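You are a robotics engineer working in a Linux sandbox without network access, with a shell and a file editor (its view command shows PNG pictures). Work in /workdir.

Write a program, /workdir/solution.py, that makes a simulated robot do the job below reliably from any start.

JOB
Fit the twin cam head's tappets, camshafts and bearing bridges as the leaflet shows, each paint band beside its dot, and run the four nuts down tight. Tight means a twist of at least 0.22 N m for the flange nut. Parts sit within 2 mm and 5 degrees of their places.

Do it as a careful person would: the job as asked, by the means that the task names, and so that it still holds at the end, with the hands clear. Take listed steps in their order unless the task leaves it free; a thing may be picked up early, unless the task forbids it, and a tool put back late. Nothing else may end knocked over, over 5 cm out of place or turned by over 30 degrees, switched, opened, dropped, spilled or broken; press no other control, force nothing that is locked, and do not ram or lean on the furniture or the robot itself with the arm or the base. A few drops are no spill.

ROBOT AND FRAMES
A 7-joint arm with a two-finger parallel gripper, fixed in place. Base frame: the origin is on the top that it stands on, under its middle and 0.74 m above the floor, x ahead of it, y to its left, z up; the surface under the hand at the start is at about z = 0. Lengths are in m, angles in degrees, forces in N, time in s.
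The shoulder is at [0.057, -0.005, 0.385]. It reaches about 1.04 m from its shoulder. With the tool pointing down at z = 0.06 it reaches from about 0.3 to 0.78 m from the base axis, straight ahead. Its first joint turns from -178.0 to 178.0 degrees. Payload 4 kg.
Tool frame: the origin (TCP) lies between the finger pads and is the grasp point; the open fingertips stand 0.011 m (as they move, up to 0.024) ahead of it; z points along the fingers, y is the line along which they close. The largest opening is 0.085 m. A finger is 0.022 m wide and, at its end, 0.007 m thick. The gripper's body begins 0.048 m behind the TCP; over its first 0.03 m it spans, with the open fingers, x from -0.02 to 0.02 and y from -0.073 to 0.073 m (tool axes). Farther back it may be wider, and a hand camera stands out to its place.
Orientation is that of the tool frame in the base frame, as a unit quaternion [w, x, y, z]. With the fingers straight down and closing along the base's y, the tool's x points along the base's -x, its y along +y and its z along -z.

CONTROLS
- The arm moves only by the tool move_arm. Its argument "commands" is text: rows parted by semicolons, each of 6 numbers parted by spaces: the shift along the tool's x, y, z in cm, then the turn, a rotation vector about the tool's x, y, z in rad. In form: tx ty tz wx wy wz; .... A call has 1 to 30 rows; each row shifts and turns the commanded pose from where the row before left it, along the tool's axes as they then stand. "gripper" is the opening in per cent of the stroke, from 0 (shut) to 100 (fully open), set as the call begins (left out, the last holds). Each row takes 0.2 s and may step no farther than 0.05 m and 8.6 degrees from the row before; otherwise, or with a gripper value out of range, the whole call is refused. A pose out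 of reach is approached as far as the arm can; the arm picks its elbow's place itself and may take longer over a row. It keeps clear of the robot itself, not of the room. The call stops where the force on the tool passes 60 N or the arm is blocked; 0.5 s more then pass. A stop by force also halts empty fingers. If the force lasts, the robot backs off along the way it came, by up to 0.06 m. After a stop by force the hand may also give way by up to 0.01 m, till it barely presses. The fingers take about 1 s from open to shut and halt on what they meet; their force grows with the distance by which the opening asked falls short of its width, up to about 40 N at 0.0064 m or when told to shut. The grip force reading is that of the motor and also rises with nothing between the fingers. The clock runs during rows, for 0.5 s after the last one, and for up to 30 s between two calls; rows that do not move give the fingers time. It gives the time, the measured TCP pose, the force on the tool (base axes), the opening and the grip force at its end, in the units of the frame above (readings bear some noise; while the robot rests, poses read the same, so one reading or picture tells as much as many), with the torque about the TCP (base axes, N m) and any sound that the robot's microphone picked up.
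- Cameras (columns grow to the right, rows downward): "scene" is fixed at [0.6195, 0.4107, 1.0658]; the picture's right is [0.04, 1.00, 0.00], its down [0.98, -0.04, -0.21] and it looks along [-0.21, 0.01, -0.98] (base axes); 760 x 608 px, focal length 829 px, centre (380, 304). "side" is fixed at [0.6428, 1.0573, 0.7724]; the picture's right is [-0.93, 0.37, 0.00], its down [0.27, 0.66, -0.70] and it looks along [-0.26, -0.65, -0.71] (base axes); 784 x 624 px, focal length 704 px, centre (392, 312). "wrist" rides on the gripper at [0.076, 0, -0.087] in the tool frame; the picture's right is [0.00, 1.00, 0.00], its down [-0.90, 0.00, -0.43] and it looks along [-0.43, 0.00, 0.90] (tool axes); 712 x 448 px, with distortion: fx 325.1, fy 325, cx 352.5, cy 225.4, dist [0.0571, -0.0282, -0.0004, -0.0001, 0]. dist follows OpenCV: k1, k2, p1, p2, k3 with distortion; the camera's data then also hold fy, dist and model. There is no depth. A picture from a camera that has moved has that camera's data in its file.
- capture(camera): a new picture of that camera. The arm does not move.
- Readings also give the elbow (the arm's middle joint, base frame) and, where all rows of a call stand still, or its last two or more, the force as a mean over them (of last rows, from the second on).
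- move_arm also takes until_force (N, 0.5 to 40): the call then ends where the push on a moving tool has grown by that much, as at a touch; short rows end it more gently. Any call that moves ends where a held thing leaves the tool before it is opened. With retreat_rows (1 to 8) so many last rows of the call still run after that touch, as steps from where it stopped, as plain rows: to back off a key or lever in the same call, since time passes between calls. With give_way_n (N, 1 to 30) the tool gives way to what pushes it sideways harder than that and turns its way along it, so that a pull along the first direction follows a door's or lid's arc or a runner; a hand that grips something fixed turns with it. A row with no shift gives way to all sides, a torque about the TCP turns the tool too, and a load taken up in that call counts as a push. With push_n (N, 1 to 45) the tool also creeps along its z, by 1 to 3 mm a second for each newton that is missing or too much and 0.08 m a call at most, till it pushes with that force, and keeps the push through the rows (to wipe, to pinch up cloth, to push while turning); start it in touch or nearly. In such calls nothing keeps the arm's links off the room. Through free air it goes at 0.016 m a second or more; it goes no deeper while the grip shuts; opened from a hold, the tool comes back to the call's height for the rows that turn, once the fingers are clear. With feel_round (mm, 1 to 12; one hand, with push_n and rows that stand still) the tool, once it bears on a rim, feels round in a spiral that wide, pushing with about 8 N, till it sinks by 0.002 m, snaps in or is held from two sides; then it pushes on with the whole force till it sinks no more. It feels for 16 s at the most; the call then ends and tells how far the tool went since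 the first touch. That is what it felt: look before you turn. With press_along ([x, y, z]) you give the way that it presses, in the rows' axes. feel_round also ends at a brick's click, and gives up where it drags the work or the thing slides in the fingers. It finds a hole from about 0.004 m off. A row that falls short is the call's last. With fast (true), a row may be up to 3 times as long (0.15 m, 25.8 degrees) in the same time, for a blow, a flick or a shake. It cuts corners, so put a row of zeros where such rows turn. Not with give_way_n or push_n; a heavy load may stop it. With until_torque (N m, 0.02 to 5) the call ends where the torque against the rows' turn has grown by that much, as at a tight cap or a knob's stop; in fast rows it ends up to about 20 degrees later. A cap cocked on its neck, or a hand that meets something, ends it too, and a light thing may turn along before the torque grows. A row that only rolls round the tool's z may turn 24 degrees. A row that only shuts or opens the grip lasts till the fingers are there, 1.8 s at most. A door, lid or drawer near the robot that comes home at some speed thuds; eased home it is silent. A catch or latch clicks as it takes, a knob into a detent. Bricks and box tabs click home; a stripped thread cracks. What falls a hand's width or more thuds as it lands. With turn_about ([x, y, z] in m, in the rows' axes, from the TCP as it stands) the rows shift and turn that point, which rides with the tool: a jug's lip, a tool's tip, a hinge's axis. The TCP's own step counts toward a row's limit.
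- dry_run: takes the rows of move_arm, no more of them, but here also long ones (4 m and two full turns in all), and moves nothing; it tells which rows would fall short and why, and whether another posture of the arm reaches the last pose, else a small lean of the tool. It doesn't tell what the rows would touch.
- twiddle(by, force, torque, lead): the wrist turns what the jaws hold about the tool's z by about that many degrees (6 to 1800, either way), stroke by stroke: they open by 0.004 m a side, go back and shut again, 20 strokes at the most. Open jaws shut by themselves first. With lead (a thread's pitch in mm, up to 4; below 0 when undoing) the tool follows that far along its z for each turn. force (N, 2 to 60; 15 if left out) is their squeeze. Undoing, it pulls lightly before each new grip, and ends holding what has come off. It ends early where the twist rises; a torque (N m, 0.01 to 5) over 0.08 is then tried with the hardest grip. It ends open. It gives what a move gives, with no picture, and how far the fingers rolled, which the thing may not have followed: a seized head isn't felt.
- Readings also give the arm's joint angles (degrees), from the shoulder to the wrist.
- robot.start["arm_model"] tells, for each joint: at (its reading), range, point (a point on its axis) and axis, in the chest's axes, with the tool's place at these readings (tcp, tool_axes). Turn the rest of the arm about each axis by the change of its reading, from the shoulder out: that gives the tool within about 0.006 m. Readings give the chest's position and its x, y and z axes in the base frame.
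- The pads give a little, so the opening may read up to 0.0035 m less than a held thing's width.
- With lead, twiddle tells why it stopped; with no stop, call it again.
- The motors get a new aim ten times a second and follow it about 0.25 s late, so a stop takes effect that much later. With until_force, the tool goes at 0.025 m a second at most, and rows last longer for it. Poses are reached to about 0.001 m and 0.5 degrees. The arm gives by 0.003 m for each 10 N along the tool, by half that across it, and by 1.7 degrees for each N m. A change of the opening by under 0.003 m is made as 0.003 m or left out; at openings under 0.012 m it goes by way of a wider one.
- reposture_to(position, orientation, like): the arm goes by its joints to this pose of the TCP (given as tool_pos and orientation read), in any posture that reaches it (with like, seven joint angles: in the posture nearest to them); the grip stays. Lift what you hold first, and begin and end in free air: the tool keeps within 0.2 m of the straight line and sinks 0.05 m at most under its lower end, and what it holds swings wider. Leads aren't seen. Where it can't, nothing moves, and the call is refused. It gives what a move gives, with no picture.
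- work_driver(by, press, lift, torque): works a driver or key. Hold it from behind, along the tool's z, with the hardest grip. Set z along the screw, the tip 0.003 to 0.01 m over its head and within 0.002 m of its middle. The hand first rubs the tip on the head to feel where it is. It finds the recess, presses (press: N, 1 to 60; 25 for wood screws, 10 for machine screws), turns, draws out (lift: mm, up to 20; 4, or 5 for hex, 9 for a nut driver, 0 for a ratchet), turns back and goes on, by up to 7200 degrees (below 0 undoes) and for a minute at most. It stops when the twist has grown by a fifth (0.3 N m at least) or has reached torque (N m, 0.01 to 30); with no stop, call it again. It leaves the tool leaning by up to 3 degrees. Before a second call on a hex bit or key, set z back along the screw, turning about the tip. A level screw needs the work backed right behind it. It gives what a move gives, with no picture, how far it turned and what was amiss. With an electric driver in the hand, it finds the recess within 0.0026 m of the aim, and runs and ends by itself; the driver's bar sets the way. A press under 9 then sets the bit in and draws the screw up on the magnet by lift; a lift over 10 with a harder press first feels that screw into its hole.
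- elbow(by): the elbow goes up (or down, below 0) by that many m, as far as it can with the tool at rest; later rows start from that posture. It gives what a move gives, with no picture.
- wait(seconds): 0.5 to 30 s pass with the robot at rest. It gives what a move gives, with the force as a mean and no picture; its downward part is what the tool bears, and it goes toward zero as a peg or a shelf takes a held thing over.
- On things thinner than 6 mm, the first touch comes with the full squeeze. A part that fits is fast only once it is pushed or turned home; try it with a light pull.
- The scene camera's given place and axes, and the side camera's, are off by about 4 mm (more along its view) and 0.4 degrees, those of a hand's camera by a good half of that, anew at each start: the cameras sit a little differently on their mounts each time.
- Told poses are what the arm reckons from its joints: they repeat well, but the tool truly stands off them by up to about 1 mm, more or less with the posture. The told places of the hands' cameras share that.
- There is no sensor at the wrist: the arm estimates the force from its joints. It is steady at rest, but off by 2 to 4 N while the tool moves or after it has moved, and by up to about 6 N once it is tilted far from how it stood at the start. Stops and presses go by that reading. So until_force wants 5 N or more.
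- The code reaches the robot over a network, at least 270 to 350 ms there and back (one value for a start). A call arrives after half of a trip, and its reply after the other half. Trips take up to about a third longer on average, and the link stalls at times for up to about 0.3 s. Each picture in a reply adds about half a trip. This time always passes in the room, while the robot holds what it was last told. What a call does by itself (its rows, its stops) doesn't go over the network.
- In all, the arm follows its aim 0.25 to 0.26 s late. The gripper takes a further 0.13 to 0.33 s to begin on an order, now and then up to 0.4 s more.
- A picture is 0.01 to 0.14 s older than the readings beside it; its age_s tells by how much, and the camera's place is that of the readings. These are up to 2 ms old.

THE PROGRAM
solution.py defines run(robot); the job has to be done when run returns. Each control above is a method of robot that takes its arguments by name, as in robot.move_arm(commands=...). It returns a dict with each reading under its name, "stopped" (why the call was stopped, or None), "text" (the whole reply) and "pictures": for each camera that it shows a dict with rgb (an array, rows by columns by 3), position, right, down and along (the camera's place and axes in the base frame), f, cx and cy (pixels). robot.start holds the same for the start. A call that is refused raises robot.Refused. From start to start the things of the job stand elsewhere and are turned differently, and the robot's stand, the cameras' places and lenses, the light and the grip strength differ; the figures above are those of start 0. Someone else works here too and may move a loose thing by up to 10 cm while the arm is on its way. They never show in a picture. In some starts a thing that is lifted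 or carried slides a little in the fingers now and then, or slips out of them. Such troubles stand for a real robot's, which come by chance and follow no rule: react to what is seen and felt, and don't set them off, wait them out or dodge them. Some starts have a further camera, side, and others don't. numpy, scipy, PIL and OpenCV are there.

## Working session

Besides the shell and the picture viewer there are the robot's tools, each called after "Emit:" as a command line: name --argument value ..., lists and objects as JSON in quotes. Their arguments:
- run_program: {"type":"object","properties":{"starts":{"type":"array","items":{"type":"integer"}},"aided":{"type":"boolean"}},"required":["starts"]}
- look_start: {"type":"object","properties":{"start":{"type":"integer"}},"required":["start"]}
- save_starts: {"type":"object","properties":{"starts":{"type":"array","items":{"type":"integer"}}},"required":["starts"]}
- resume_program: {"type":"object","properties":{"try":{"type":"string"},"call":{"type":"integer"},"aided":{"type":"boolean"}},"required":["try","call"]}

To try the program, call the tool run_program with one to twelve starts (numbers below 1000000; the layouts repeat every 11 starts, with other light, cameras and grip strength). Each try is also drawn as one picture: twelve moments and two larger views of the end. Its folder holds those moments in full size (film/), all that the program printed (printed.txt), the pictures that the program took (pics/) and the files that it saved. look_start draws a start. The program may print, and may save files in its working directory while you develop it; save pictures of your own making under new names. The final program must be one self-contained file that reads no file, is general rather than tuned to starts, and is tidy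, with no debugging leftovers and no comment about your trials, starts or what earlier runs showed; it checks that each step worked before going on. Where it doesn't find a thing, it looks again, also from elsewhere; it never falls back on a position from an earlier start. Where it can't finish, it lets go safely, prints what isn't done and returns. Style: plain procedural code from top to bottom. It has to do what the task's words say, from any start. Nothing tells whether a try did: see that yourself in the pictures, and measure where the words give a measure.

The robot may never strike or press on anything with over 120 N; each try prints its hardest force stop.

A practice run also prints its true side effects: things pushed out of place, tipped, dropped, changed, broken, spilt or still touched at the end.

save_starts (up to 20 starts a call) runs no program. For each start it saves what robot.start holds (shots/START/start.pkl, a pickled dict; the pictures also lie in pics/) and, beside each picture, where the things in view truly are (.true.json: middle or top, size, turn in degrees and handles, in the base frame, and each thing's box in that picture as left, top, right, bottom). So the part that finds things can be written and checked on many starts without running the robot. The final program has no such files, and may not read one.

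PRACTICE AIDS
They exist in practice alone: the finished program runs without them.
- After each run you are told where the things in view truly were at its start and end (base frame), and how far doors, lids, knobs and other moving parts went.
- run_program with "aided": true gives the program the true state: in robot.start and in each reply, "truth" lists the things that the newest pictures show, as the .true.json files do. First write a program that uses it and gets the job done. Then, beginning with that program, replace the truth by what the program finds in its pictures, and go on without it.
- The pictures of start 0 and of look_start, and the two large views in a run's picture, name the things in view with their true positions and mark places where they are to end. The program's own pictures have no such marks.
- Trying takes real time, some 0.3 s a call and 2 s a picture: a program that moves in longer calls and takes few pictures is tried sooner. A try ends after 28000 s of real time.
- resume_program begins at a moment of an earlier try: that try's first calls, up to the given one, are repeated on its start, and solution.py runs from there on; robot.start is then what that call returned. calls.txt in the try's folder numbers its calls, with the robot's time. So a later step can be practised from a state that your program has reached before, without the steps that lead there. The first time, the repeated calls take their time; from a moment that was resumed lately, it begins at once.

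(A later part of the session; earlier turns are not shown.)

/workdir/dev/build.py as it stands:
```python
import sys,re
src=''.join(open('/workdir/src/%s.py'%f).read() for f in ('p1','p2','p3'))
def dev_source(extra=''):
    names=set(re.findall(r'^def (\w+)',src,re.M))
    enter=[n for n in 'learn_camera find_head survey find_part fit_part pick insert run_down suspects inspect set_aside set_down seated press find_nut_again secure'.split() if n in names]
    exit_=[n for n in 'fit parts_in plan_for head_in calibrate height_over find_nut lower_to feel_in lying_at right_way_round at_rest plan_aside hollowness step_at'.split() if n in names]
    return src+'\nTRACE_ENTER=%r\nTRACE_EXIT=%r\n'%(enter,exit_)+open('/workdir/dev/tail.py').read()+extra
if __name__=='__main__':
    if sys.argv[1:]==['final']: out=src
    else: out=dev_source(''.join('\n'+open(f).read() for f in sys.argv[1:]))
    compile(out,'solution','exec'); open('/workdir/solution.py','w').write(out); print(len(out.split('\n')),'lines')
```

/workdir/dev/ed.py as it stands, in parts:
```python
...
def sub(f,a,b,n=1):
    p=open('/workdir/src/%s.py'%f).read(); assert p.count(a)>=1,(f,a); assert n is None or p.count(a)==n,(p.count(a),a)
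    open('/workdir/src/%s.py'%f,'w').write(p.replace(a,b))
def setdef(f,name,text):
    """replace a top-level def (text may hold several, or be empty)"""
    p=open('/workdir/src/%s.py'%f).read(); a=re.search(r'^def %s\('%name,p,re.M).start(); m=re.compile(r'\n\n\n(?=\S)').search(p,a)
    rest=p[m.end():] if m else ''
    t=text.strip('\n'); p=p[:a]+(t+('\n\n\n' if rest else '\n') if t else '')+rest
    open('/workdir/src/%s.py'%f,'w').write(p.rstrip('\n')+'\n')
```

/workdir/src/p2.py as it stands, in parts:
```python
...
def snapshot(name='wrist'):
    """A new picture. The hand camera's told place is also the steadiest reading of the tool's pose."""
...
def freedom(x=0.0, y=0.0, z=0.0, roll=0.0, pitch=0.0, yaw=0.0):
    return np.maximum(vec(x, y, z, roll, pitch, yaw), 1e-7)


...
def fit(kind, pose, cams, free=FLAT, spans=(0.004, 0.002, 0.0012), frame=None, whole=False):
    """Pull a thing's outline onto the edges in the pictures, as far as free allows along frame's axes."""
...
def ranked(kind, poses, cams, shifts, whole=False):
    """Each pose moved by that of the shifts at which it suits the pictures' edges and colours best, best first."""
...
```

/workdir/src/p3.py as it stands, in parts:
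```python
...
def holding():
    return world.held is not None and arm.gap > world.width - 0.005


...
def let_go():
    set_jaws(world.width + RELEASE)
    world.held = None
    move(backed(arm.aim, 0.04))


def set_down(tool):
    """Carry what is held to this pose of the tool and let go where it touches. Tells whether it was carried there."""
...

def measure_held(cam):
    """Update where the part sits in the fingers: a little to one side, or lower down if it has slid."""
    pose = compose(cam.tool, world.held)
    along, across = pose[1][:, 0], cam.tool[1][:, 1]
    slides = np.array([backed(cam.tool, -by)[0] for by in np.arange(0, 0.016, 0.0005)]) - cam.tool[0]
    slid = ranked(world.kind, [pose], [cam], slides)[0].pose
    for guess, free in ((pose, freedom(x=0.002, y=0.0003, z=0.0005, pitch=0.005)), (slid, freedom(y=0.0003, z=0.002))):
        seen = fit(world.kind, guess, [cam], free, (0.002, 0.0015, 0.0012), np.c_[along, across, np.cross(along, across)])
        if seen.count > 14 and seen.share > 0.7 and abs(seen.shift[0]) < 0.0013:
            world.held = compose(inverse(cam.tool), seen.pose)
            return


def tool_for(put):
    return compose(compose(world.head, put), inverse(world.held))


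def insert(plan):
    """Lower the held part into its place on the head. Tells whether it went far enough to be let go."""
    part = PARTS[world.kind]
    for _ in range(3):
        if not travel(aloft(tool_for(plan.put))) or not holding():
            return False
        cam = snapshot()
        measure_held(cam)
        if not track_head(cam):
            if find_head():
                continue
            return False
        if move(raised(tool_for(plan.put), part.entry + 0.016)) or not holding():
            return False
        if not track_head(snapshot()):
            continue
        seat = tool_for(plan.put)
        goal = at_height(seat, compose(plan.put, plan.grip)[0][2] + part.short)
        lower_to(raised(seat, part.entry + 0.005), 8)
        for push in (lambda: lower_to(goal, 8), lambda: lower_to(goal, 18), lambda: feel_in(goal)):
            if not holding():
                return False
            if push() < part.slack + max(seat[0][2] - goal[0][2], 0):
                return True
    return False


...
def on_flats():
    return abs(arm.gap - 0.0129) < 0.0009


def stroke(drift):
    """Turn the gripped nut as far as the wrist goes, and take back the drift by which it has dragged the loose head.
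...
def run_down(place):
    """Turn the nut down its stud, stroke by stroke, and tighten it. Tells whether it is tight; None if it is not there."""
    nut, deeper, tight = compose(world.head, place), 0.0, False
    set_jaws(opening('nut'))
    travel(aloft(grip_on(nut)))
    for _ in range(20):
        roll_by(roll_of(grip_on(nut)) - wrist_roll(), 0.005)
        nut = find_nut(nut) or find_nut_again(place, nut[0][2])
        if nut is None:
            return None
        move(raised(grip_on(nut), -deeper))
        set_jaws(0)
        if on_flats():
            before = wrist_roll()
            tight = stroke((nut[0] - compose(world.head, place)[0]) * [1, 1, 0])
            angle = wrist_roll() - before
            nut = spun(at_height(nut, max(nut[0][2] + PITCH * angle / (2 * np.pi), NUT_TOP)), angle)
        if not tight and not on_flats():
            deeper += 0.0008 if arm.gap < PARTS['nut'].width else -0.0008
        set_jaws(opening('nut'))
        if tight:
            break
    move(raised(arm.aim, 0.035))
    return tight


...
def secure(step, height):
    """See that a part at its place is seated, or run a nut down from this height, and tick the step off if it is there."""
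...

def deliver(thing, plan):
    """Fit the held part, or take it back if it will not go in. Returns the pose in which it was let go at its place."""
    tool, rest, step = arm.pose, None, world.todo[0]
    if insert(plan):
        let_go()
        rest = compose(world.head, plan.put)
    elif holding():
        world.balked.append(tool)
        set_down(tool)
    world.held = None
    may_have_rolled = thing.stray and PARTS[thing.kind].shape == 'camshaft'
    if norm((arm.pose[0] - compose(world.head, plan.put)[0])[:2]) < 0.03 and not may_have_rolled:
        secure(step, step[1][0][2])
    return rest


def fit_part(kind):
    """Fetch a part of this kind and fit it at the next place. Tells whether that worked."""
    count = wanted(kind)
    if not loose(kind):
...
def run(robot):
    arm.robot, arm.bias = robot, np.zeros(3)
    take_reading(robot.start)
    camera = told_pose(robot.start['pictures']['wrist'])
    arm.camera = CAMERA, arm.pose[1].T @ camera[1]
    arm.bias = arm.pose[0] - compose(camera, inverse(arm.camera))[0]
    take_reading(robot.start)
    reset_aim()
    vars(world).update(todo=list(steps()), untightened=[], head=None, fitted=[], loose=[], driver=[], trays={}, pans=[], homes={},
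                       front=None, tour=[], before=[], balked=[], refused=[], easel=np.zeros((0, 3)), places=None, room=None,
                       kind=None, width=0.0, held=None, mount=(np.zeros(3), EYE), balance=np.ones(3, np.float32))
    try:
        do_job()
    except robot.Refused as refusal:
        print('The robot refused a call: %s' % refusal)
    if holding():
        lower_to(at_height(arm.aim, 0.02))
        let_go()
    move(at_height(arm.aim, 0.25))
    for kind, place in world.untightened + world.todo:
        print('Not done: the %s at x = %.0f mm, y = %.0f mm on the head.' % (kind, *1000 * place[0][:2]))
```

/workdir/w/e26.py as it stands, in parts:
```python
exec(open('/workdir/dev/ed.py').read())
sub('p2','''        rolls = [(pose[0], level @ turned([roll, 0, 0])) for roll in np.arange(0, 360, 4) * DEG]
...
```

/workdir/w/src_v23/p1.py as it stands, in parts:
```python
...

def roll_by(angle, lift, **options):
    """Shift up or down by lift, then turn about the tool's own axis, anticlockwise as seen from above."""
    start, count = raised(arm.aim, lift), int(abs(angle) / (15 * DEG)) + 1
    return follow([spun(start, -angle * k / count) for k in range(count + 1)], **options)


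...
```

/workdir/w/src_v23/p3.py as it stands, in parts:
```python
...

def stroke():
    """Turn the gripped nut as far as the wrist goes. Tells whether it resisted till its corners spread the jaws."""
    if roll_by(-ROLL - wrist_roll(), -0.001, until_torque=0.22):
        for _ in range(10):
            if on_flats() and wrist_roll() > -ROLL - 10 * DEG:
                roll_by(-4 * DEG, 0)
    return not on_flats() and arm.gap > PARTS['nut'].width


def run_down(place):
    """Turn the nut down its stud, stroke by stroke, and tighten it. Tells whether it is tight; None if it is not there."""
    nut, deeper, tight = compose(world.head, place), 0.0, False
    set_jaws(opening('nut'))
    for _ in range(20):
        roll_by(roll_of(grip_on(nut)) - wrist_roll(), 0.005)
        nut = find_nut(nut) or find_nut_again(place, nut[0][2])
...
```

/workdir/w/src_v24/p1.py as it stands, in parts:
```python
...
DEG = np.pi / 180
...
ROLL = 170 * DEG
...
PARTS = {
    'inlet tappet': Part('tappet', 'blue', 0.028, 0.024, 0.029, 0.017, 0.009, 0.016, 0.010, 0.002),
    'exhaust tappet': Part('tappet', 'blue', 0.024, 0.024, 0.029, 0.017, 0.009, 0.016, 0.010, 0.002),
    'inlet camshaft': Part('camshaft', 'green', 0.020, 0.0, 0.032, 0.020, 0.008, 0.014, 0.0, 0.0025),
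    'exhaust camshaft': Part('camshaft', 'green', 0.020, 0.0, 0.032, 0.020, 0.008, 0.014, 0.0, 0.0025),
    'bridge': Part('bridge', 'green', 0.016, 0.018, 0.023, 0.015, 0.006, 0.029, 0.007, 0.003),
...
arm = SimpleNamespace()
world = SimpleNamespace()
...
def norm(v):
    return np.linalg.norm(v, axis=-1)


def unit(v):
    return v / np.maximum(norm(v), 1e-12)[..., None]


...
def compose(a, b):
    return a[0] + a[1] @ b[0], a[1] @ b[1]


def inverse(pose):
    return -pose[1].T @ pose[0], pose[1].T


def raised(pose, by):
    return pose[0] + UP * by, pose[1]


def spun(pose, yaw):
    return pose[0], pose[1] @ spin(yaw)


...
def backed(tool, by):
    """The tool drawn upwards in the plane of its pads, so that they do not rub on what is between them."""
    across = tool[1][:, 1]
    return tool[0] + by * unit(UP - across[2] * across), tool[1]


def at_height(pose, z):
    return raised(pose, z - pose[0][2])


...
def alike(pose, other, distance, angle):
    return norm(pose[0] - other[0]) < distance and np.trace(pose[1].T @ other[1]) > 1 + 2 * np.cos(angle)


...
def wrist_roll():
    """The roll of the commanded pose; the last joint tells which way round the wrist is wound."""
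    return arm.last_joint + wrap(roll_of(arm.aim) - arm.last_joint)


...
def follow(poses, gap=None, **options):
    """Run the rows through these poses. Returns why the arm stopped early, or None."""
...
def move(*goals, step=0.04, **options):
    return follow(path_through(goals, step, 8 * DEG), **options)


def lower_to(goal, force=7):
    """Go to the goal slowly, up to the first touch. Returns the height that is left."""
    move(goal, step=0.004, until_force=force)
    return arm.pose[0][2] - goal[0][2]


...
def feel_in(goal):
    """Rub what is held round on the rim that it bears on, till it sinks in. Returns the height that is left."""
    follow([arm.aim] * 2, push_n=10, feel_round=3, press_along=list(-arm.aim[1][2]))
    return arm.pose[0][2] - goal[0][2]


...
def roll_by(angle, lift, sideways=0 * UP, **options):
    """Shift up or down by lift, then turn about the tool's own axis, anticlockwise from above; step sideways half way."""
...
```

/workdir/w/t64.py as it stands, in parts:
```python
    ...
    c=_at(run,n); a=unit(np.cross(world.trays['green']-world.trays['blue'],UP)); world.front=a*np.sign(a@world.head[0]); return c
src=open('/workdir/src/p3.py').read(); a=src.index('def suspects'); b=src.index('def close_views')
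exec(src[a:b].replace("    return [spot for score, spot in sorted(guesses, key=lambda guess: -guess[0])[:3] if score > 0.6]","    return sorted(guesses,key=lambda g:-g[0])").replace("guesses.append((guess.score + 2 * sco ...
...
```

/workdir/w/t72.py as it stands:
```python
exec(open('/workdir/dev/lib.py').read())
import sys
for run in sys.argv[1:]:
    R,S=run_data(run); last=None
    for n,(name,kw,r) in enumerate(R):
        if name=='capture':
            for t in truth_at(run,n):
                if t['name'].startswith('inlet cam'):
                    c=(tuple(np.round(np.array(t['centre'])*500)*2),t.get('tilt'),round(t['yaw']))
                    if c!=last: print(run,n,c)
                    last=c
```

```bash
cd /workdir && awk '/> fit_part inlet camshaft/{f=1} /> fit_part exhaust camshaft/{f=0} f' runs/024_start13/log.txt | cut -c1-250; python3 w/t72.py 024_start13
```

```text
> fit_part inlet camshaft
  < step_at  None
  #183 t310.4 1r <[635.5 299.6 252.4] y-91.9 l[-0.2 -0.1]> e[ 0.1  0.1 -0.2] F[-1.1  1.8 -1.2] T-0.24 g28.1/0 j7 -122 gap=0.028 
  #184 dry would fall short: row 4 (row 4: the arm would meet the robot's body; short by 0.043 m and 
  #185 dry would fall short: row 4 (row 4: the arm would meet the robot's body; short by 0.02 m and 0
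  #186 dry would fall short: row 4 (row 4: the arm would meet the robot's body; short by 0.045 m and 
  #187 dry would fall short: row 6 (row 6: the arm would meet the robot's body; short by 0.043 m and 
  #188 dry would fall short: row 4 (row 4: the arm would meet the robot's body; short by 0.047 m and 
  #189 dry would fall short: row 4 (row 4: the arm would meet the robot's body; short by 0.023 m and 
  #190 dry would fall short: row 4 (row 4: the arm would meet the robot's body; short by 0.047 m and 
  #191 dry would fall short: row 6 (row 6: the arm would meet the robot's body; short by 0.02 m and 0
  #192 dry would fall short: row 6 (row 6: the arm would meet the robot's body; short by 0.044 m and 
  #193 dry would fall short: row 6 (row 6: the arm would meet the robot's body; short by 0.049 m and 
  #194 dry would fall short: row 2, 3, 4 (row 2: the arm would meet the robot's body; short by 0.016 
  #195 dry would fall short: row 4 (row 4: the arm would meet the robot's body; short by 0.026 m and 
  #196 dry would fall short: row 6 (row 6: the arm would meet the robot's body; short by 0.022 m and 
  #197 dry would fall short: row 4 (row 4: the arm would meet the robot's body; short by 0.004 m and 
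  #198 dry would fall short: row 4 (row 4: the arm would meet the robot's body; short by 0.037 m and 
  #199 dry would fall short: row 4 (row 4: the arm would meet the robot's body; short by 0.05 m and 0
  #200 dry would fall short: row 6 (row 6: the arm would meet the robot's body; short by 0.047 m and 
  #201 dry would fall short: row 2, 3, 4 (row 2: the arm would meet the robot's body; short by 0.021 
  #202 dry would fall short: row 4 (row 4: the arm would meet the robot's body; short by 0.03 m and 0
  #203 dry would fall short: row 4, 5, 6 (row 4: the arm would meet the robot's body; short by 0.01 m
  #204 dry would fall short: row 6 (row 6: the arm would meet the robot's body; short by 0.025 m and 
  #205 dry would fall short: row 4 (row 4: the arm would meet the robot's body; short by 0.032 m and 
  #206 dry would fall short: row 4 (row 4: the arm would meet the robot's body; short by 0.013 m and 
  #207 dry would fall short: row 4 (row 4: the arm would meet the robot's body; short by 0.039 m and 
  #208 dry would fall short: row 6 (row 6: the arm would meet the robot's body; short by 0.004 m and 
  #209 dry would fall short: row 6 (row 6: the arm would meet the robot's body; short by 0.035 m and 
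  #210 dry would fall short: row 3, 4 (row 3: the arm would meet the robot's body; short by 0.004 m a
  #211 dry would fall short: row 6 (row 6: the arm would meet the robot's body; short by 0.05 m and 0
  #212 dry would fall short: row 4, 5, 6 (row 4: the arm would meet the robot's body; short by 0.009 
  #213 dry would fall short: row 4 (row 4: the arm would meet the robot's body; short by 0.054 m and 
  #214 dry would fall short: row 4 (row 4: the arm would meet the robot's body; short by 0.009 m and 
  #215 dry would fall short: row 6 (row 6: the arm would meet the robot's body; short by 0.029 m and 
  #216 dry would fall short: row 4 (row 4: the arm would meet the robot's body; short by 0.015 m and 
  #217 dry would fall short: row 2, 3, 4 (row 2: the arm would meet the robot's body; short by 0.008 
  #218 dry would fall short: row 4 (row 4: the arm would meet the robot's body; short by 0.028 m and 
  < plan_for  {grip=<[ 8.  -2.9 13.8] y180.0 l[  0. -12.]> take=<[ 43.2 264.5  32. ] y172.2> put=<[ 0. 28. 86.] y0.0>}
  > pick {inlet camshaft <[ 43.2 264.5  32. ] y172.2> n188 s1.00 m0.59 d[-0.1 -1.4  0. ] [-0.   0.   0.2]} {grip=<[ 8.  -2.9 13.8] y180.0 l[  0. -12.]> take=<[ 43.2 264.5  32. ] y172.2> put=<[ 0. 28. 86.] y0.0>}
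    #221 t330.2 17r <[ 34.8 268.5 169.6] y-7.8 l[  0.2 -12. ]> e[-0.8 -0.  -0.4] F[-0.9  0.1 -0.5] T-0.12 g28.1/0 j7 -123  
    #222 pic wrist settle[0.7 0.2 0.3] e[-0.1  0.   0. ]
    < fit pick {inlet camshaft <[ 42.6 265.   32.3] y172.2> n154 s0.96 m0.58 d[ 0.7 -0.4  0.3] [-0. -0.  0.]}
    #223 t332.2 3r <[ 35.9 278.7  93.3] y-8.1 l[  0.2 -12. ]> e[-0.5 -0.1  0.6] F[0.5 0.2 0.9] T0.17 g28.1/0 j7 -129  
    #224 pic wrist settle[ 0.4 -0.1 -0.3] e[-0.  -0.1  0.2]
    < fit pick {inlet camshaft <[ 42.8 265.   33.2] y172.2> n297 s0.92 m0.59 d[-0.2 -0.   1.2] [-0. -0.  0.]}
    #225 t336.2 13r <[ 34.9 269.   46.1] y-8.0 l[  0.1 -11.8]> e[-0.4  0.   0.3] F[-0.4  0.8 -0.6] T-0.21 g28.1/0 j7 -132 until_force=7 
    < lower_to  0.0003035
    #226 t337.9 1r <[ 34.9 269.1  46.5] y-8.0 l[  0.1 -11.8]> e[-0.4  0.1  0.7] F[-0.2  0.6 -0.1] T-0.42 g19.6/37 j7 -132 gap=0 
  < pick  True
  > insert {grip=<[ 8.  -2.9 13.8] y180.0 l[  0. -12.]> take=<[ 43.2 264.5  32. ] y172.2> put=<[ 0. 28. 86.] y0.0>}
    #227 t341.6 14r <[329.4 290.1 170. ] y-11.4 l[  0.  -11.6]> e[-0.3 -0.5 -0. ] F[-2.1 -0.5 -5.3] T-0.15 g19.6/37 j7 -85  
    #228 pic wrist settle[-0.   0.4  0.2] e[-0.2 -0.   0.1]
    < fit measure_held {inlet camshaft <[336.4 286.3 155.9] y168.7> n49 s0.89 m0.57 d[ 0.7 -0.3  0.3] [-0.  -0.2  0. ]}
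    < fit track_head {head <[342.8 314.    0. ] y169.0> n166 s0.83 m0.68 d[ 0.  -0.4  0. ] [0.  0.  0.1]}
    #229 t343.5 2r <[330.4 290.9 130.4] y-11.0 l[  0.4 -11.8]> e[-0.   0.4  0.2] F[-2.   1.6 -4.1] T0.06 g19.6/37 j7 -88  
    #230 pic wrist settle[-0.1 -0.2  0.2] e[-0.   0.1  0.2]
    < fit track_head {head <[342.6 314.    0. ] y169.0> n133 s0.79 m0.69 d[ 0.2  0.  -0. ] [-0. -0.  0.]}
    #231 t345.4 3r <[329.9 290.2 119. ] y-11.0 l[  0.3 -11.8]> e[-0.3 -0.4 -0.2] F[ 0.9  2.  -5.2] T0.02 g19.6/37 j7 -89 until_force=8 
    < lower_to  -0.0002154
    #232 t347.4 5r <[330.1 291.5 106.6] y-11.2 l[  0.4 -11.6]> e[-0.1  0.9  6.9] F[ 0.3  2.6 -4.5] T0.02 g19.6/37 j7 -90 until_force=8 stopped in row 5: the force on the tool changed by as much as was asked; the commanded pose now lies on the ro
    < lower_to  0.006861
    #233 t348.6 2r <[330.2 291.7 106.5] y-11.2 l[  0.5 -11.7]> e[-0.   1.1  6.8] F[-1.2  3.2  9.6] T-0.18 g19.6/37 j7 -90 until_force=18 
    < lower_to  0.006761
    #234 t365.7 2r <[333.2 294.7 106.3] y-11.3 l[  1.6 -10.6]> e[3.  4.1 6.6] F[-8.6  6.5 -1.8] T-0.08 g19.6/37 j7 -90 push_n=10 feel_round=3 press_along=[-0.005667 -0.2053 0.9787] the tool went since the first touch: [0.003, 0.003, 0.0]
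    < feel_in  0.006561
    #235 t367.7 4r <[335.6 288.9 170.1] y-11.9 l[  0.9 -11.9]> e[ 5.4 -1.7  0.1] F[-1.2  2.6 -6.2] T-0.08 g19.6/37 j7 -84  
    #236 pic wrist settle[-0.3 -0.  -0.3] e[ 0.2 -0.1 -0. ]
    < fit measure_held {inlet camshaft <[342.3 284.1 155.7] y168.4> n12 s0.23 m0.28 d[ 0.   0.5 -0.1] [ 0. -0. -0.]}
    < fit measure_held {inlet camshaft <[342.2 283.4 149.2] y168.4> n43 s0.68 m0.61 d[-0.  -0.2  0.4] [-0. -0.  0.]}
    < fit track_head {head <[343.3 314.6   0. ] y169.0> n57 s0.31 m0.22 d[-0.6 -0.7 -0. ] [ 0. -0.  0.]}
    < fit track_head {head <[346.1 317.    0. ] y169.1> n170 s0.85 m0.69 d[-2.9 -3.6 -0. ] [-0. -0.  0.]}
    #237 t369.6 2r <[334.2 293.4 130.1] y-11.4 l[  0.7 -11.8]> e[ 0.5 -0.2 -0.2] F[ 0.2  0.6 -4.5] T0.06 g19.6/37 j7 -86  
    #238 pic wrist settle[ 0.1  0.3 -0.2] e[ 0.2  0.1 -0.1]
    < fit track_head {head <[346.  317.1   0. ] y169.1> n122 s0.74 m0.68 d[ 0.1 -0.  -0. ] [-0. -0. -0.]}
    #239 t372.1 3r <[333.8 294.1 119.6] y-11.0 l[  0.1 -11.8]> e[0.2 0.4 0.3] F[ 0.4  1.3 -5.3] T-0.01 g19.6/36 j7 -86 until_force=8 
    < lower_to  0.0003122
    #240 t374.1 5r <[333.8 294.9 106.2] y-11.2 l[  0.5 -11.5]> e[0.2 1.2 6.4] F[-0.6  2.1 -3.7] T0.06 g19.6/37 j7 -87 until_force=8 stopped in row 5: the force on the tool changed by as much as was asked; the commanded pose now lies on the ro
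    < lower_to  0.006389
    #241 t375.4 2r <[333.9 294.9 106. ] y-11.2 l[  0.5 -11.5]> e[0.3 1.2 6.2] F[-4.1  2.  10.8] T0.06 g19.6/36 j7 -87 until_force=18 
    < lower_to  0.006189
    #242 t391.4 2r <[335.8 298.2 106.4] y-10.7 l[  0.7 -10.3]> e[2.2 4.5 6.6] F[ 0.5  1.7 -5.8] T-0.03 g19.6/37 j7 -86 push_n=10 feel_round=3 press_along=[-0.005667 -0.2053 0.9787] the tool went since the first touch: [0.002, 0.0034, 0.0001] ; stoppe
    < feel_in  0.006589
    #243 t393.1 4r <[334.6 293.8 169.9] y-11.3 l[  0.5 -11.7]> e[ 1.   0.1 -0.1] F[-1.   1.1  0.3] T0.02 g0.0/29 j7 -82  stopped in row 4: the held thing left the tool; the commanded pose is now the measured one
  < insert  False
  > secure ('inlet camshaft', (array([0. , 0. , 0.1]), array([[1., 0., 0.],
       [0., 1., 0.],
       [0., 0., 1.]]))) 0.086
    > seated inlet camshaft <[ 0. 28. 86.] y0.0>
      #244 pic wrist settle[-0.2  0.3  0.3] e[-0.  0.  0.]
      < fit track_head {head <[346.3 317.8   0. ] y169.0> n91 s0.33 m0.23 d[-0.1 -0.8 -0. ] [ 0. -0. -0.]}
      < fit track_head {head <[347.9 321.3   0. ] y169.7> n243 s0.88 m0.72 d[-1.1 -4.6 -0. ] [0.  0.  0.6]}
      < fit height_over {inlet camshaft <[342.8 294.   86.6] y169.7> n100 s0.87 m0.65 d[ 0.2 -0.2  0.6] [ 0. -0.  0.]}
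      < height_over  0.0005569
    < seated  True
  < secure  None
< fit_part  True
024_start13 1 ((np.float64(36.0), np.float64(264.0), np.float64(32.0)), 1, 172)
024_start13 228 ((np.float64(330.0), np.float64(286.0), np.float64(156.0)), 1, 169)
024_start13 230 ((np.float64(332.0), np.float64(286.0), np.float64(116.0)), 1, 169)
024_start13 236 ((np.float64(336.0), np.float64(284.0), np.float64(148.0)), 1, 168)
024_start13 238 ((np.float64(334.0), np.float64(288.0), np.float64(110.0)), 1, 168)
024_start13 244 ((np.float64(336.0), np.float64(294.0), np.float64(86.0)), 23, 170)
024_start13 313 ((np.float64(336.0), np.float64(294.0), np.float64(86.0)), 23, 169)
024_start13 445 ((np.float64(336.0), np.float64(296.0), np.float64(86.0)), 23, 170)
024_start13 462 ((np.float64(338.0), np.float64(296.0), np.float64(86.0)), 23, 170)
024_start13 527 ((np.float64(340.0), np.float64(296.0), np.float64(86.0)), 23, 170)
024_start13 549 ((np.float64(340.0), np.float64(296.0), np.float64(86.0)), 23, 169)
024_start13 577 ((np.float64(340.0), np.float64(298.0), np.float64(86.0)), 23, 169)
024_start13 623 ((np.float64(340.0), np.float64(300.0), np.float64(86.0)), 23, 169)
```

```bash
cd /workdir && python3 w/t75.py 024_start28 | cut -c1-170; awk '/> run_down/{c++} c==2' runs/024_start28/log.txt | head -70 | cut -c1-220
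```

```text
--
312 est-true [ 2.  -1.7] tcp-true [ 3.8 -1.7] yaw -171 turn 313 dtcp [-2.   0.9] dtrue [1. 0.] end tcp-true [ 0.8 -0.8]
318 est-true [ 1.6 -1. ] tcp-true [ 2.9 -1.4] yaw 176 turn 147 dtcp [-2.7 -0.7] dtrue [0. 1.] end tcp-true [ 0.2 -3.1]
334 est-true [ 2.  -1.4] tcp-true [ 2.7 -1.4] yaw -152 turn 333 dtcp [-1.7  1.3] dtrue [1. 0.] end tcp-true [-0.  -0.1]
340 est-true [ 1.3 -1.1] tcp-true [ 2.5 -1.8] yaw 175 turn 93 dtcp [-1.1 -0.9] dtrue [0. 0.] end tcp-true [ 1.4 -2.7]
356 est-true [ 1.7 -0.6] tcp-true [ 2.6 -0.6] yaw -158 turn 326 dtcp [-2.2  1.2] dtrue [1. 1.] end tcp-true [-0.6 -0.4]
362 est-true [ 1.3 -1.2] tcp-true [ 1.8 -2.1] yaw 175 turn 299 dtcp [-2.5  1.7] dtrue [0. 0.] end tcp-true [-0.7 -0.4]
368 est-true [ 2.1 -1.1] tcp-true [ 2.3 -1.6] yaw 176 turn 188 dtcp [-2.7  0.2] dtrue [0. 0.] end tcp-true [-0.4 -1.4]
384 est-true [ 2.  -0.8] tcp-true [ 2.9 -1.7] yaw 168 turn 48 dtcp [ 0.2 -0.3] dtrue [1. 0.] end tcp-true [ 2.1 -2. ]
400 est-true [ 1.5 -0.7] tcp-true [ 1.8 -0.6] yaw 180 turn 304 dtcp [-2.6  1.7] dtrue [0. 1.] end tcp-true [-0.8  0.1]
406 est-true [ 1.7 -1.3] tcp-true [ 1.9 -1.4] yaw 176 turn 61 dtcp [ 0.3 -0.7] dtrue [0. 0.] end tcp-true [ 2.2 -2.1]
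--
451 est-true [ 1.4 -0.1] tcp-true [ 1.2 -0.4] yaw 158 turn 287 dtcp [-0.9  3.2] dtrue [2. 1.] end tcp-true [-1.7  1.8]
457 est-true [ 0.9 -0.6] tcp-true [ 0.4 -0.3] yaw 172 turn 188 dtcp [-2.4  0.6] dtrue [1. 1.] end tcp-true [-3.  -0.7]
473 est-true [ 1.  -0.5] tcp-true [ 0.6 -0.5] yaw 164 turn 292 dtcp [-0.9  2.9] dtrue [1. 1.] end tcp-true [-1.3  1.4]
479 est-true [ 1.4 -0.6] tcp-true [ 1.7 -0.5] yaw 172 turn 300 dtcp [-2.9  0.9] dtrue [-1. -1.] end tcp-true [-0.2  1.4]
485 est-true [ 1.9 -0.9] tcp-true [ 2.1 -1.2] yaw 171 turn 265 dtcp [-3.3  4.3] dtrue [3. 1.] end tcp-true [-4.2  2.1]
501 est-true [ 0.7 -0.4] tcp-true [0.8 0.5] yaw -153 turn 336 dtcp [-0.6  1.8] dtrue [1. 1.] end tcp-true [-0.8  1.3]
507 est-true [ 1.3 -0.7] tcp-true [ 1.1 -0.9] yaw 171 turn 56 dtcp [ 0.  -0.6] dtrue [1. 1.] end tcp-true [ 0.1 -2.5]
523 est-true [ 1.5 -0.8] tcp-true [ 1.7 -0.8] yaw 175 turn 265 dtcp [-2.9  2.8] dtrue [2. 1.] end tcp-true [-3.2  1. ]
539 est-true [ 1.3 -0.2] tcp-true [0.5 0.7] yaw -150 turn 100 dtcp [ 0.1 -1.4] dtrue [1. 1.] end tcp-true [-0.4 -1.7]
--
588 est-true [ 1.2 -0.4] tcp-true [ 1.2 -0.5] yaw -140 turn 55 dtcp [ 0.  -0.4] dtrue [0. 0.] end tcp-true [ 1.2 -0.9]
604 est-true [ 1.3 -0.4] tcp-true [2.2 0.3] yaw -135 turn 330 dtcp [-0.1  2.7] dtrue [2. 2.] end tcp-true [0.1 1. ]
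610 est-true [ 1.5 -0.1] tcp-true [2.8 0.1] yaw -164 turn 62 dtcp [ 0.6 -0.1] dtrue [1. 1.] end tcp-true [ 2.4 -1. ]
626 est-true [ 1.4 -0.1] tcp-true [2.7 0.2] yaw -165 turn 245 dtcp [-2.2  2.2] dtrue [3. 3.] end tcp-true [-2.5 -0.6]
642 est-true [1.3 0.1] tcp-true [ 1.8 -0.1] yaw -170 turn 295 dtcp [-2.1  1.2] dtrue [1. 1.] end tcp-true [-1.3  0.1]
648 est-true [ 1.1 -0.2] tcp-true [ 1.6 -0.5] yaw -165 turn 122 dtcp [-0.5 -1.7] dtrue [2. 2.] end tcp-true [-0.9 -4.2]
664 est-true [ 0.7 -0.6] tcp-true [ 0.8 -1. ] yaw -167 turn 298 dtcp [-1.6  1.6] dtrue [1. 1.] end tcp-true [-1.8 -0.4]
670 est-true [ 0.7 -0.6] tcp-true [ 1.4 -0.8] yaw -165 turn 154 dtcp [-2.2  0. ] dtrue [1. 1.] end tcp-true [-1.8 -1.8]
686 est-true [1.7 0.1] tcp-true [2.2 0.9] yaw -139 turn 326 dtcp [-2.6  0.9] dtrue [1. 1.] end tcp-true [-1.4  0.8]
--
724 est-true [ 0.8 -0.1] tcp-true [0.3 0.5] yaw -173 turn 293 dtcp [ 0.  -0.2] dtrue [0. 0.] end tcp-true [0.3 0.3]
730 est-true [1.2 0.2] tcp-true [1.5 0.7] yaw -166 turn 300 dtcp [-0.9 -0.3] dtrue [1. 1.] end tcp-true [-0.4 -0.6]
736 est-true [1.2 0.5] tcp-true [1.8 0.7] yaw -165 turn 300 dtcp [-2.2  2.1] dtrue [0. 1.] end tcp-true [-0.4  1.8]
742 est-true [ 1.4 -0.1] tcp-true [2.  0.2] yaw -165 turn 301 dtcp [-2.3  2. ] dtrue [1. 1.] end tcp-true [-1.3  1.2]
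748 est-true [ 1.  -0.3] tcp-true [1.3 0.2] yaw -166 turn 300 dtcp [-2.1  1.8] dtrue [0. 0.] end tcp-true [-0.8  2. ]
754 est-true [1.4 0.4] tcp-true [1.6 1. ] yaw -165 turn 286 dtcp [-3.5  1.1] dtrue [0. 1.] end tcp-true [-1.9  1.1]
770 est-true [1.8 0.5] tcp-true [2.  1.1] yaw -151 turn 130 dtcp [-0.9 -3.4] dtrue [1. 1.] end tcp-true [ 0.1 -3.3]
786 est-true [1.3 0.3] tcp-true [1.5 0.6] yaw -162 turn 136 dtcp [-1.6 -2.3] dtrue [1. 1.] end tcp-true [-1.1 -2.7]
    > run_down <[-102.5   47.3  120. ] y0.0>
      #448 t774.5 1r <[437.5 335.1 178.9] y158.8 l[-0.2  0.1]> e[-0.1  0.3  0.1] F[0.6 0.7 0. ] T-0.19 g21.2/0 j7 95 gap=0.021 
      #449 t775.6 1r <[436.8 335.5 169.9] y158.8 l[-0.2  0.1]> e[ 0.2 -0.1 -0.1] F[ 0.1 -0.2  1.8] T0.03 g21.2/0 j7 95  
      #450 t776.9 2r <[436.8 335.9 175.2] y158.8 l[-0.2  0.1]> e[0.2 0.3 0.2] F[0.3 0.  0.6] T0.09 g21.2/0 j7 95  
      #451 pic wrist settle[ 0.1  0.7 -0.2] e[ 0.2  0.5 -0.1]
      < fit find_nut {nut <[437.4 335.9 120. ] y158.4> n58 s0.97 m0.69 d[0.1 0.2 0. ] [-0.   0.  -0.5]}
      < find_nut  <[437.4 335.9 120. ] y158.4>
      #452 t778.8 2r <[437.  335.4 138.8] y158.3 l[0.3 0.3]> e[-0.3 -0.6  0. ] F[-0.8  0.2  0.3] T0.06 g21.2/0 j7 94  
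      #453 t780.2 1r <[437.2 335.6 138.8] y158.3 l[0.3 0.2]> e[-0.1 -0.4  0. ] F[-1.2 -0.1  0.7] T0.10 g12.9/28 j7 94 gap=0 
      #454 t785.5 22r <[436.3 338.8 138. ] y-128.6 l[-0.3 -0.1]> e[-0.3  3.2  0.2] F[-0.1  4.2  0.5] T0.14 g12.9/28 j7 -132 until_torque=0.22 
      #455 t787.4 1r <[436.3 338.8 138. ] y-128.8 l[-0.3 -0. ]> e[-0.3  3.2  0.2] F[ 0.1 -1.   1. ] T0.12 g21.2/0 j7 -132 gap=0.021 
      #456 t792.9 22r <[437.  334.9 143. ] y171.7 l[0.1 0.4]> e[ 0.4 -0.7  0.2] F[-0.8 -1.2 -0.1] T0.09 g21.2/0 j7 102  
      #457 pic wrist settle[-0.3 -0.2  0.1] e[ 0.1 -0.5  0.2]
      < fit find_nut {nut <[438.9 336.4 119. ] y-128.2> n54 s1.00 m0.67 d[-0. -0.  0.] [0.  0.  0.2]}
      < find_nut  <[438.9 336.4 119. ] y-128.2>
      #458 t794.5 1r <[438.3 336.5 138.1] y171.7 l[0.1 0.4]> e[-0.6  0.1  0.4] F[ 0.3  0.2 -0.5] T-0.03 g21.2/0 j7 102  
      #459 t796.1 1r <[438.4 336.7 138.3] y171.7 l[-0.   0.3]> e[-0.5  0.3  0.6] F[-0.3  0.5 -0.5] T-0.06 g12.9/28 j7 102 gap=0 
      #460 t800.7 23r <[435.7 337.1 137.7] y23.4 l[0.1 0.3]> e[-0.9  1.5  1. ] F[-0.7  0.1  0.2] T0.07 g12.9/27 j7 -12 until_torque=0.22 stopped in row 13: the torque grew by the amount asked; the commanded pose is now t
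      #461 t802.0 2r <[435.6 337.2 137.7] y19.5 l[0.1 0.3]> e[-0.1  0.1  0. ] F[-0.5 -1.   0.1] T0.18 g12.9/28 j7 -15  
      #462 t803.3 2r <[435.6 337.3 137.7] y15.5 l[0.  0.2]> e[-0.1  0.2  0. ] F[-0.3  0.3  1.3] T0.13 g12.9/28 j7 -18  
      #463 t804.5 2r <[435.5 337.4 137.7] y11.4 l[0.  0.3]> e[-0.2  0.3  0. ] F[ 0.1 -0.8  1.1] T0.05 g12.9/28 j7 -21  
      #464 t805.8 2r <[435.5 337.5 137.7] y7.8 l[0.  0.3]> e[-0.2  0.4  0. ] F[-2.1  1.5  0.8] T0.15 g12.9/28 j7 -24  
      #465 t807.1 2r <[435.4 337.9 137.7] y3.6 l[-0.4  0.4]> e[-0.3  0.8  0. ] F[-1.9  1.7  1.1] T-0.07 g12.9/28 j7 -27  
      #466 t808.3 2r <[435.4 337.9 137.7] y-0.5 l[-0.5  0.5]> e[-0.3  0.8  0. ] F[-2.2  2.1  0.1] T0.01 g12.9/28 j7 -30  
      #467 t809.6 2r <[435.4 338.1 137.6] y-4.6 l[-0.4  0.4]> e[-0.3  1.  -0.1] F[-3.6  2.2  0.9] T-0.02 g12.9/27 j7 -33  
      #468 t810.8 2r <[435.4 338.2 137.6] y-8.5 l[-0.4  0.4]> e[-0.3  1.1 -0.1] F[-3.5  1.3  0.6] T-0.02 g12.9/28 j7 -36  
      #469 t812.1 2r <[435.4 338.3 137.6] y-12.2 l[-0.5  0.5]> e[-0.3  1.2 -0.1] F[-4.5  1.2  1.5] T0.06 g12.9/28 j7 -39  
      #470 t813.4 2r <[435.4 338.4 137.6] y-16.3 l[-0.4  0.5]> e[-0.3  1.3 -0.1] F[-2.8  2.1 -0.2] T0.01 g12.9/28 j7 -42  
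      #471 t815.1 1r <[436.  337.3 137.5] y-16.3 l[-0.4  0.5]> e[ 0.3  0.2 -0.2] F[-0.5 -0.2  0.1] T0.02 g21.2/0 j7 -42 gap=0.021 
      #472 t818.7 14r <[435.9 337.5 142.8] y163.7 l[ 0.1 -0.2]> e[0.2 0.4 0.1] F[-0.6 -0.3 -0.3] T-0.06 g21.2/0 j7 97  
      #473 pic wrist settle[-0.   0.1  0. ] e[0. 0. 0.]
      < fit find_nut {nut <[440.  337.5 118.3] y43.9> n57 s0.95 m0.70 d[-0.3  0.3  0. ] [-0.  -0.   0.5]}
      < find_nut  <[440.  337.5 118.3] y43.9>
      #474 t820.4 1r <[440.  337.7 137. ] y164.0 l[ 0.3 -0.2]> e[ 0.   0.2 -0.1] F[-0.3  0.9  0.9] T-0.07 g21.2/0 j7 98  
      #475 t821.9 1r <[439.6 337.5 136.8] y164.0 l[ 0.2 -0.1]> e[-0.4 -0.  -0.3] F[-0.6  0.6  0.7] T-0.07 g12.9/28 j7 98 gap=0 
      #476 t829.4 22r <[438.7 340.4 136.2] y-128.4 l[-0.7 -0.2]> e[2.1 4.8 0.1] F[3.4 5.9 1.1] T0.07 g12.9/27 j7 -132 until_torque=0.22 
      #477 t831.2 1r <[438.7 340.4 136.1] y-128.5 l[-0.7 -0.2]> e[2.1 4.8 0. ] F[-1.2 -1.3  0.8] T0.07 g21.2/0 j7 -132 gap=0.021 
      #478 t836.6 22r <[436.4 335.3 140.8] y171.9 l[-0.   0.1]> e[-0.2 -0.3 -0.3] F[-0.1 -0.6  0.8] T0.13 g21.2/0 j7 101  
      #479 pic wrist settle[-0.3  0.  -0. ] e[-0.2 -0.1 -0.1]
      < fit find_nut {nut <[441.4 338.4 117.3] y111.9> n47 s1.00 m0.68 d[-0.1  0.1  0. ] [-0.   0.   0.4]}
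      < find_nut  <[441.4 338.4 117.3] y111.9>
      #480 t838.3 1r <[441.7 338.2 135.7] y171.9 l[-0.   0.1]> e[ 0.3 -0.2 -0.4] F[-1.1 -0.5  0.6] T0.04 g21.2/0 j7 102  
      #481 t839.7 1r <[441.7 338.5 135.7] y171.7 tilt180 to0> e[ 0.3  0.1 -0.4] F[-0.4  0.9  0.8] T0.00 g12.9/28 j7 102 gap=0 
      #482 t845.2 23r <[438.8 339.4 135.2] y-128.2 l[-0.6 -0.2]> e[0.8 3.  0.1] F[-0.2  6.1  1.1] T-0.13 g12.9/28 j7 -134 until_torque=0.22 
      #483 t847.0 1r <[438.8 339.4 135.1] y-128.3 l[-0.6 -0.2]> e[0.8 3.  0. ] F[-2.4  0.7  0.9] T-0.12 g21.2/0 j7 -134 gap=0.021 
      #484 t852.3 22r <[437.8 336.4 139.9] y172.1 l[-0.1 -0.1]> e[-0.2 -0.  -0.2] F[-0.4 -1.3 -0.6] T-0.26 g21.2/0 j7 101  
      #485 pic wrist settle[ 0.  -0.2 -0.3] e[-0.1 -0.1 -0.3]
      < fit find_nut {nut <[440.9 337.1 116.3] y171.4> n56 s1.00 m0.67 d[-0.   0.3  0. ] [ 0.   0.  -0.1]}
      < find_nut  <[440.9 337.1 116.3] y171.4>
      #486 t854.0 1r <[441.5 336.7 135. ] y171.3 l[-0.1 -0.1]> e[ 0.6 -0.3 -0.1] F[ 0.  -0.3 -0.2] T-0.07 g21.2/0 j7 101  
      #487 t855.7 1r <[441.1 336.8 134.7] y171.3 l[-0.1 -0.1]> e[ 0.2 -0.2 -0.4] F[0.3 0.3 0.3] T-0.10 g12.9/28 j7 101 gap=0 
      #488 t862.4 22r <[438.3 340.9 134.1] y-54.4 l[-0.4  0.6]> e[1.2 5.2 0. ] F[-0.4 -0.5  0.1] T0.00 g12.9/28 j7 -74 until_torque=0.22 stopped in row 18: the torque grew by the amount asked; the commanded pose is now t
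      #489 t863.7 2r <[438.4 341.  134.1] y-58.2 l[-0.4  0.5]> e[0.1 0.1 0. ] F[ 0.3 -0.4  0.3] T-0.02 g12.9/28 j7 -77  
      #490 t864.9 2r <[438.6 341.1 134.1] y-62.1 l[-0.4  0.6]> e[0.3 0.2 0. ] F[ 0.  -0.5 -0.1] T-0.19 g12.9/28 j7 -80  
      #491 t866.1 2r <[438.7 341.2 134.1] y-66.2 l[-0.4  0.6]> e[0.4 0.3 0. ] F[-1.2 -0.9  0.2] T-0.20 g12.9/28 j7 -84  
      #492 t867.4 2r <[438.8 341.2 134.1] y-70.0 l[-0.5  0.7]> e[0.5 0.3 0. ] F[ 0.7  0.6 -0.8] T-0.09 g12.9/28 j7 -87  
      #493 t868.6 2r <[438.8 341.2 134.1] y-74.1 l[-0.5  0.9]> e[0.5 0.3 0. ] F[ 1.4  0.9 -0.2] T-0.02 g12.9/28 j7 -90  
      #494 t869.8 2r <[438.9 341.2 134. ] y-78.1 l[-0.8  0.7]> e[ 0.6  0.3 -0.1] F[1.5 0.9 1. ] T-0.02 g12.9/27 j7 -93  
      #495 t871.0 2r <[439.1 341.3 134. ] y-82.1 l[-0.7  0.6]> e[ 0.8  0.4 -0.1] F[1.  0.6 0.5] T-0.06 g12.9/28 j7 -96  
      #496 t872.3 2r <[439.1 341.3 134. ] y-86.2 l[-0.9  0.8]> e[ 0.8  0.4 -0.1] F[1.1 1.5 0.3] T-0.02 g12.9/28 j7 -100  
      #497 t873.6 2r <[439.3 341.3 134. ] y-89.8 l[-0.8  0.8]> e[ 1.   0.4 -0.1] F[1.8 2.2 0.1] T-0.10 g12.9/28 j7 -103  
      #498 t874.9 2r <[439.4 341.2 134. ] y-94.1 l[-0.8  0.6]> e[ 1.1  0.3 -0.1] F[ 1.6  0.4 -0.5] T-0.04 g12.9/27 j7 -106  
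      #499 t876.3 1r <[437.8 341.1 134. ] y-94.1 l[-0.8  0.6]> e[-0.5  0.2 -0.1] F[-0.5  0.  -0.1] T-0.10 g21.2/0 j7 -106 gap=0.021 
      #500 t881.6 22r <[437.7 340.8 139.1] y-154.0 l[-0.7 -0.3]> e[-0.6 -0.1  0. ] F[ 0.5 -1.1 -0.6] T-0.03 g21.2/0 j7 128  
      #501 pic wrist settle[-0.  -1.2  0.4] e[-0.  -0.1  0. ]
      < fit find_nut {nut <[442.7 338.6 115.4] y-93.0> n51 s0.98 m0.77 d[-0.  -0.2  0. ] [0.  0.  1.8]}
      < find_nut  <[442.7 338.6 115.4] y-93.0>
      #502 t883.2 1r <[442.8 339.1 133.1] y-152.8 l[-0.2 -0.2]> e[ 0.1  0.6 -1. ] F[-0.7 -0.5  1.4] T0.26 g21.2/0 j7 130  
      #503 t884.6 1r <[442.8 339.5 133.5] y-152.8 l[-0.2 -0.2]> e[ 0.1  1.  -0.6] F[-0.7  0.9  0.5] T0.15 g13.1/28 j7 130 gap=0 
      #504 t890.6 25r <[442.1 341.4 133.1] y-128.5 l[-1.1 -0.1]> e[3.  4.6 0. ] F[2.  5.5 0. ] T-0.07 g12.9/28 j7 -133 until_torque=0.22 
```

```bash
cd /workdir && cat > w/e1.py <<'EOF'
exec(open('/workdir/dev/ed.py').read())
setdef('src/p1.py','roll_by','''def roll_by(angle, lift, **options):
    """Shift up or down by lift, then turn about the tool's own axis, anticlockwise from above."""
    start, count = raised(arm.aim, lift), int(abs(angle) / (15 * DEG)) + 1
    return follow([spun(start, -angle * k / count) for k in range(count + 1)], **options)
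''')
setdef('src/p3.py','stroke','''def stroke():
    """Turn the gripped nut as far as the wrist goes. Tells whether it resisted till its corners spread the jaws."""
    if roll_by(-ROLL - wrist_roll(), -0.001, until_torque=0.22):
        for _ in range(10):
            if on_flats() and wrist_roll() > -ROLL - 10 * DEG:
                roll_by(-4 * DEG, 0)
    return not on_flats() and arm.gap > PARTS['nut'].width


def nudge_back(home):
    """The strokes drag the loose head along a little: bring the gripped nut back towards this place of the tool."""
    drift = (arm.pose[0] - home) * [1, 1, 0]
    if norm(drift) > 0.003 and on_flats():
        move((arm.aim[0] - unit(drift) * min(norm(drift), 0.008), arm.aim[1]), step=0.003)
''')
sub('src/p3.py','''    nut, deeper, tight = compose(world.head, place), 0.0, False
''','''    nut, deeper, tight = compose(world.head, place), 0.0, False
    if not (world.berth and alike(world.berth, world.head, 0.02, 10 * DEG)):
        world.berth = world.head
''')
sub('src/p3.py','''            before = wrist_roll()
            tight = stroke((nut[0] - compose(world.head, place)[0]) * [1, 1, 0])
            angle = wrist_roll() - before
''','''            before, start, home = wrist_roll(), arm.pose[0], arm.pose[0] + compose(world.berth, place)[0] - nut[0]
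            tight = stroke()
            nudge_back(home)
            angle = wrist_roll() - before
            nut = nut[0] + (arm.pose[0] - start) * [1, 1, 0], nut[1]
''')
sub('src/p3.py',"untightened=[], head=None,","untightened=[], head=None, berth=None,")
# held part
setdef('src/p3.py','measure_held','''def measure_held(cam):
    """Update where the part sits in the fingers: a little to one side, or lower down if it has slid."""
    pose = compose(cam.tool, world.held)
    along, across = pose[1][:, 0], cam.tool[1][:, 1]
    slides = np.array([backed(cam.tool, -by)[0] for by in np.arange(0, 0.016, 0.0005)]) - cam.tool[0]
    slid, least = ranked(world.kind, [pose], [cam], slides)[0].pose, 0.7
    for guess, free in ((pose, freedom(x=0.002, y=0.0003, z=0.0005, pitch=0.005)), (slid, freedom(y=0.0003, z=0.002))):
        seen = fit(world.kind, guess, [cam], free, (0.002, 0.0015, 0.0012), np.c_[along, across, np.cross(along, across)])
        if seen.count > 14 and seen.share > least and abs(seen.shift[0]) < 0.0013:
            world.held = compose(inverse(cam.tool), seen.pose)
            return
        least = min(least, max(seen.share + 0.2, 0.55))
''')
sub('src/p3.py','''        for push in (lambda: lower_to(goal, 8), lambda: lower_to(goal, 18), lambda: feel_in(goal)):
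            if not holding():
                return False
            if push() < part.slack + max(seat[0][2] - goal[0][2], 0):
                return True
''','''        for push in (lambda: lower_to(goal, 8), lambda: lower_to(goal, 18), lambda: measure_held(snapshot()),
                     lambda: feel_in(goal)):
            if not holding():
                return False
            push()
            if arm.pose[0][2] < max(tool_for(plan.put)[0][2], goal[0][2]) + part.slack:
                return True
''')
sub('src/p3.py','''        seat = tool_for(plan.put)
        goal = at_height(seat, compose(plan.put, plan.grip)[0][2] + part.short)
        lower_to(raised(seat, part.entry + 0.005), 8)
''','''        goal = at_height(tool_for(plan.put), compose(plan.put, plan.grip)[0][2] + part.short)
        lower_to(raised(tool_for(plan.put), part.entry + 0.005), 8)
''')
setdef('src/p1.py','feel_in','''def feel_in():
    """Rub what is held round on the rim that it bears on, till it sinks in."""
    follow([arm.aim] * 2, push_n=10, feel_round=3, press_along=list(-arm.aim[1][2]))
''')
sub('src/p3.py','''lambda: measure_held(snapshot()),
                     lambda: feel_in(goal)):''','''lambda: measure_held(snapshot()), feel_in):''')
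setdef('src/p3.py','deliver','''def deliver(thing, plan):
    """Fit the held part, or take it back if it will not go in. Returns its pose if it was left at its place.

    A camshaft that has once been out of hand may have rolled, and is not ticked off before it has been inspected.
    """
    tool, step = arm.pose, world.todo[0]
    inserted = insert(plan)
    if inserted:
        let_go()
    elif holding():
        world.balked.append(tool)
        set_down(tool)
    world.held, rest = None, compose(world.head, plan.put)
    if norm((arm.pose[0] - rest[0])[:2]) > 0.03:
        return None
    if PARTS[thing.kind].shape != 'camshaft' or inserted and not thing.stray:
        secure(step, step[1][0][2])
    return rest
''')
EOF
python3 w/e1.py && grep -n "feel_in" src/*.py dev/*.py && cat dev/build.py && grep -n "def inspect" -A22 src/p3.py | head -5; grep -n "def right_way_round" -A32 src/p2.py
```

```text
670:def right_way_round(kind, pose, cams):
671-    """Settle what an outline leaves open: which end of a tappet is its top, and how a camshaft is turned."""
672-    shape = PARTS[kind].shape
673-    if shape == 'tappet' and hollowness(kind, pose, cams) < 0:
674-        return compose(pose, (-PARTS[kind].height * UP, turned([np.pi, 0, 0])))
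675-    if shape == 'camshaft':
676-        pose = pulled_in(kind, pose, cams)
677-        ends = [end for end in (sprocket_first(pose, cam) for cam in cams) if end]
678-        way = sum(end[1][:, 0] for end in ends) if ends else 0 * UP
679-        if norm(way) < 0.5:
680-            return None
681-        level = spin(heading(way)) @ turned([0, -np.arcsin(unit(way)[2]), 0])
682-        rolls = [rolled((pose[0], level), roll) for roll in np.arange(0, 360, 4) * DEG]
683-        pose = ranked(kind, rolls, cams, grid_of((0.001, 0.001, 0.001), (0.001, 0.001, 0.001)), True)[0].pose
684-        free = freedom(0.002, 0.002, 0.002, 0.2, 0.02, 0.02)
685-        return fit(kind, pose, cams, free, (0.003, 0.002, 0.0015, 0.0012), whole=True).pose
686-    return poseTraceback (most recent call last):
  File "/workdir/w/e1.py", line 2, in <module>
    setdef('src/p1.py','roll_by','''def roll_by(angle, lift, **options):
    ~~~~~~^^^^^^^^^^^^^^^^^^^^^^^^^^^^^^^^^^^^^^^^^^^^^^^^^^^^^^^^^^^^^^
        """Shift up or down by lift, then turn about the tool's own axis, anticlockwise from above."""
        ^^^^^^^^^^^^^^^^^^^^^^^^^^^^^^^^^^^^^^^^^^^^^^^^^^^^^^^^^^^^^^^^^^^^^^^^^^^^^^^^^^^^^^^^^^^^^^
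        start, count = raised(arm.aim, lift), int(abs(angle) / (15 * DEG)) + 1
        ^^^^^^^^^^^^^^^^^^^^^^^^^^^^^^^^^^^^^^^^^^^^^^^^^^^^^^^^^^^^^^^^^^^^^^
        return follow([spun(start, -angle * k / count) for k in range(count + 1)], **options)
        ^^^^^^^^^^^^^^^^^^^^^^^^^^^^^^^^^^^^^^^^^^^^^^^^^^^^^^^^^^^^^^^^^^^^^^^^^^^^^^^^^^^^^
    ''')
    ^^^^
  File "<string>", line 7, in setdef
FileNotFoundError: [Errno 2] No such file or directory: '/workdir/src/src/p1.py.py'
```

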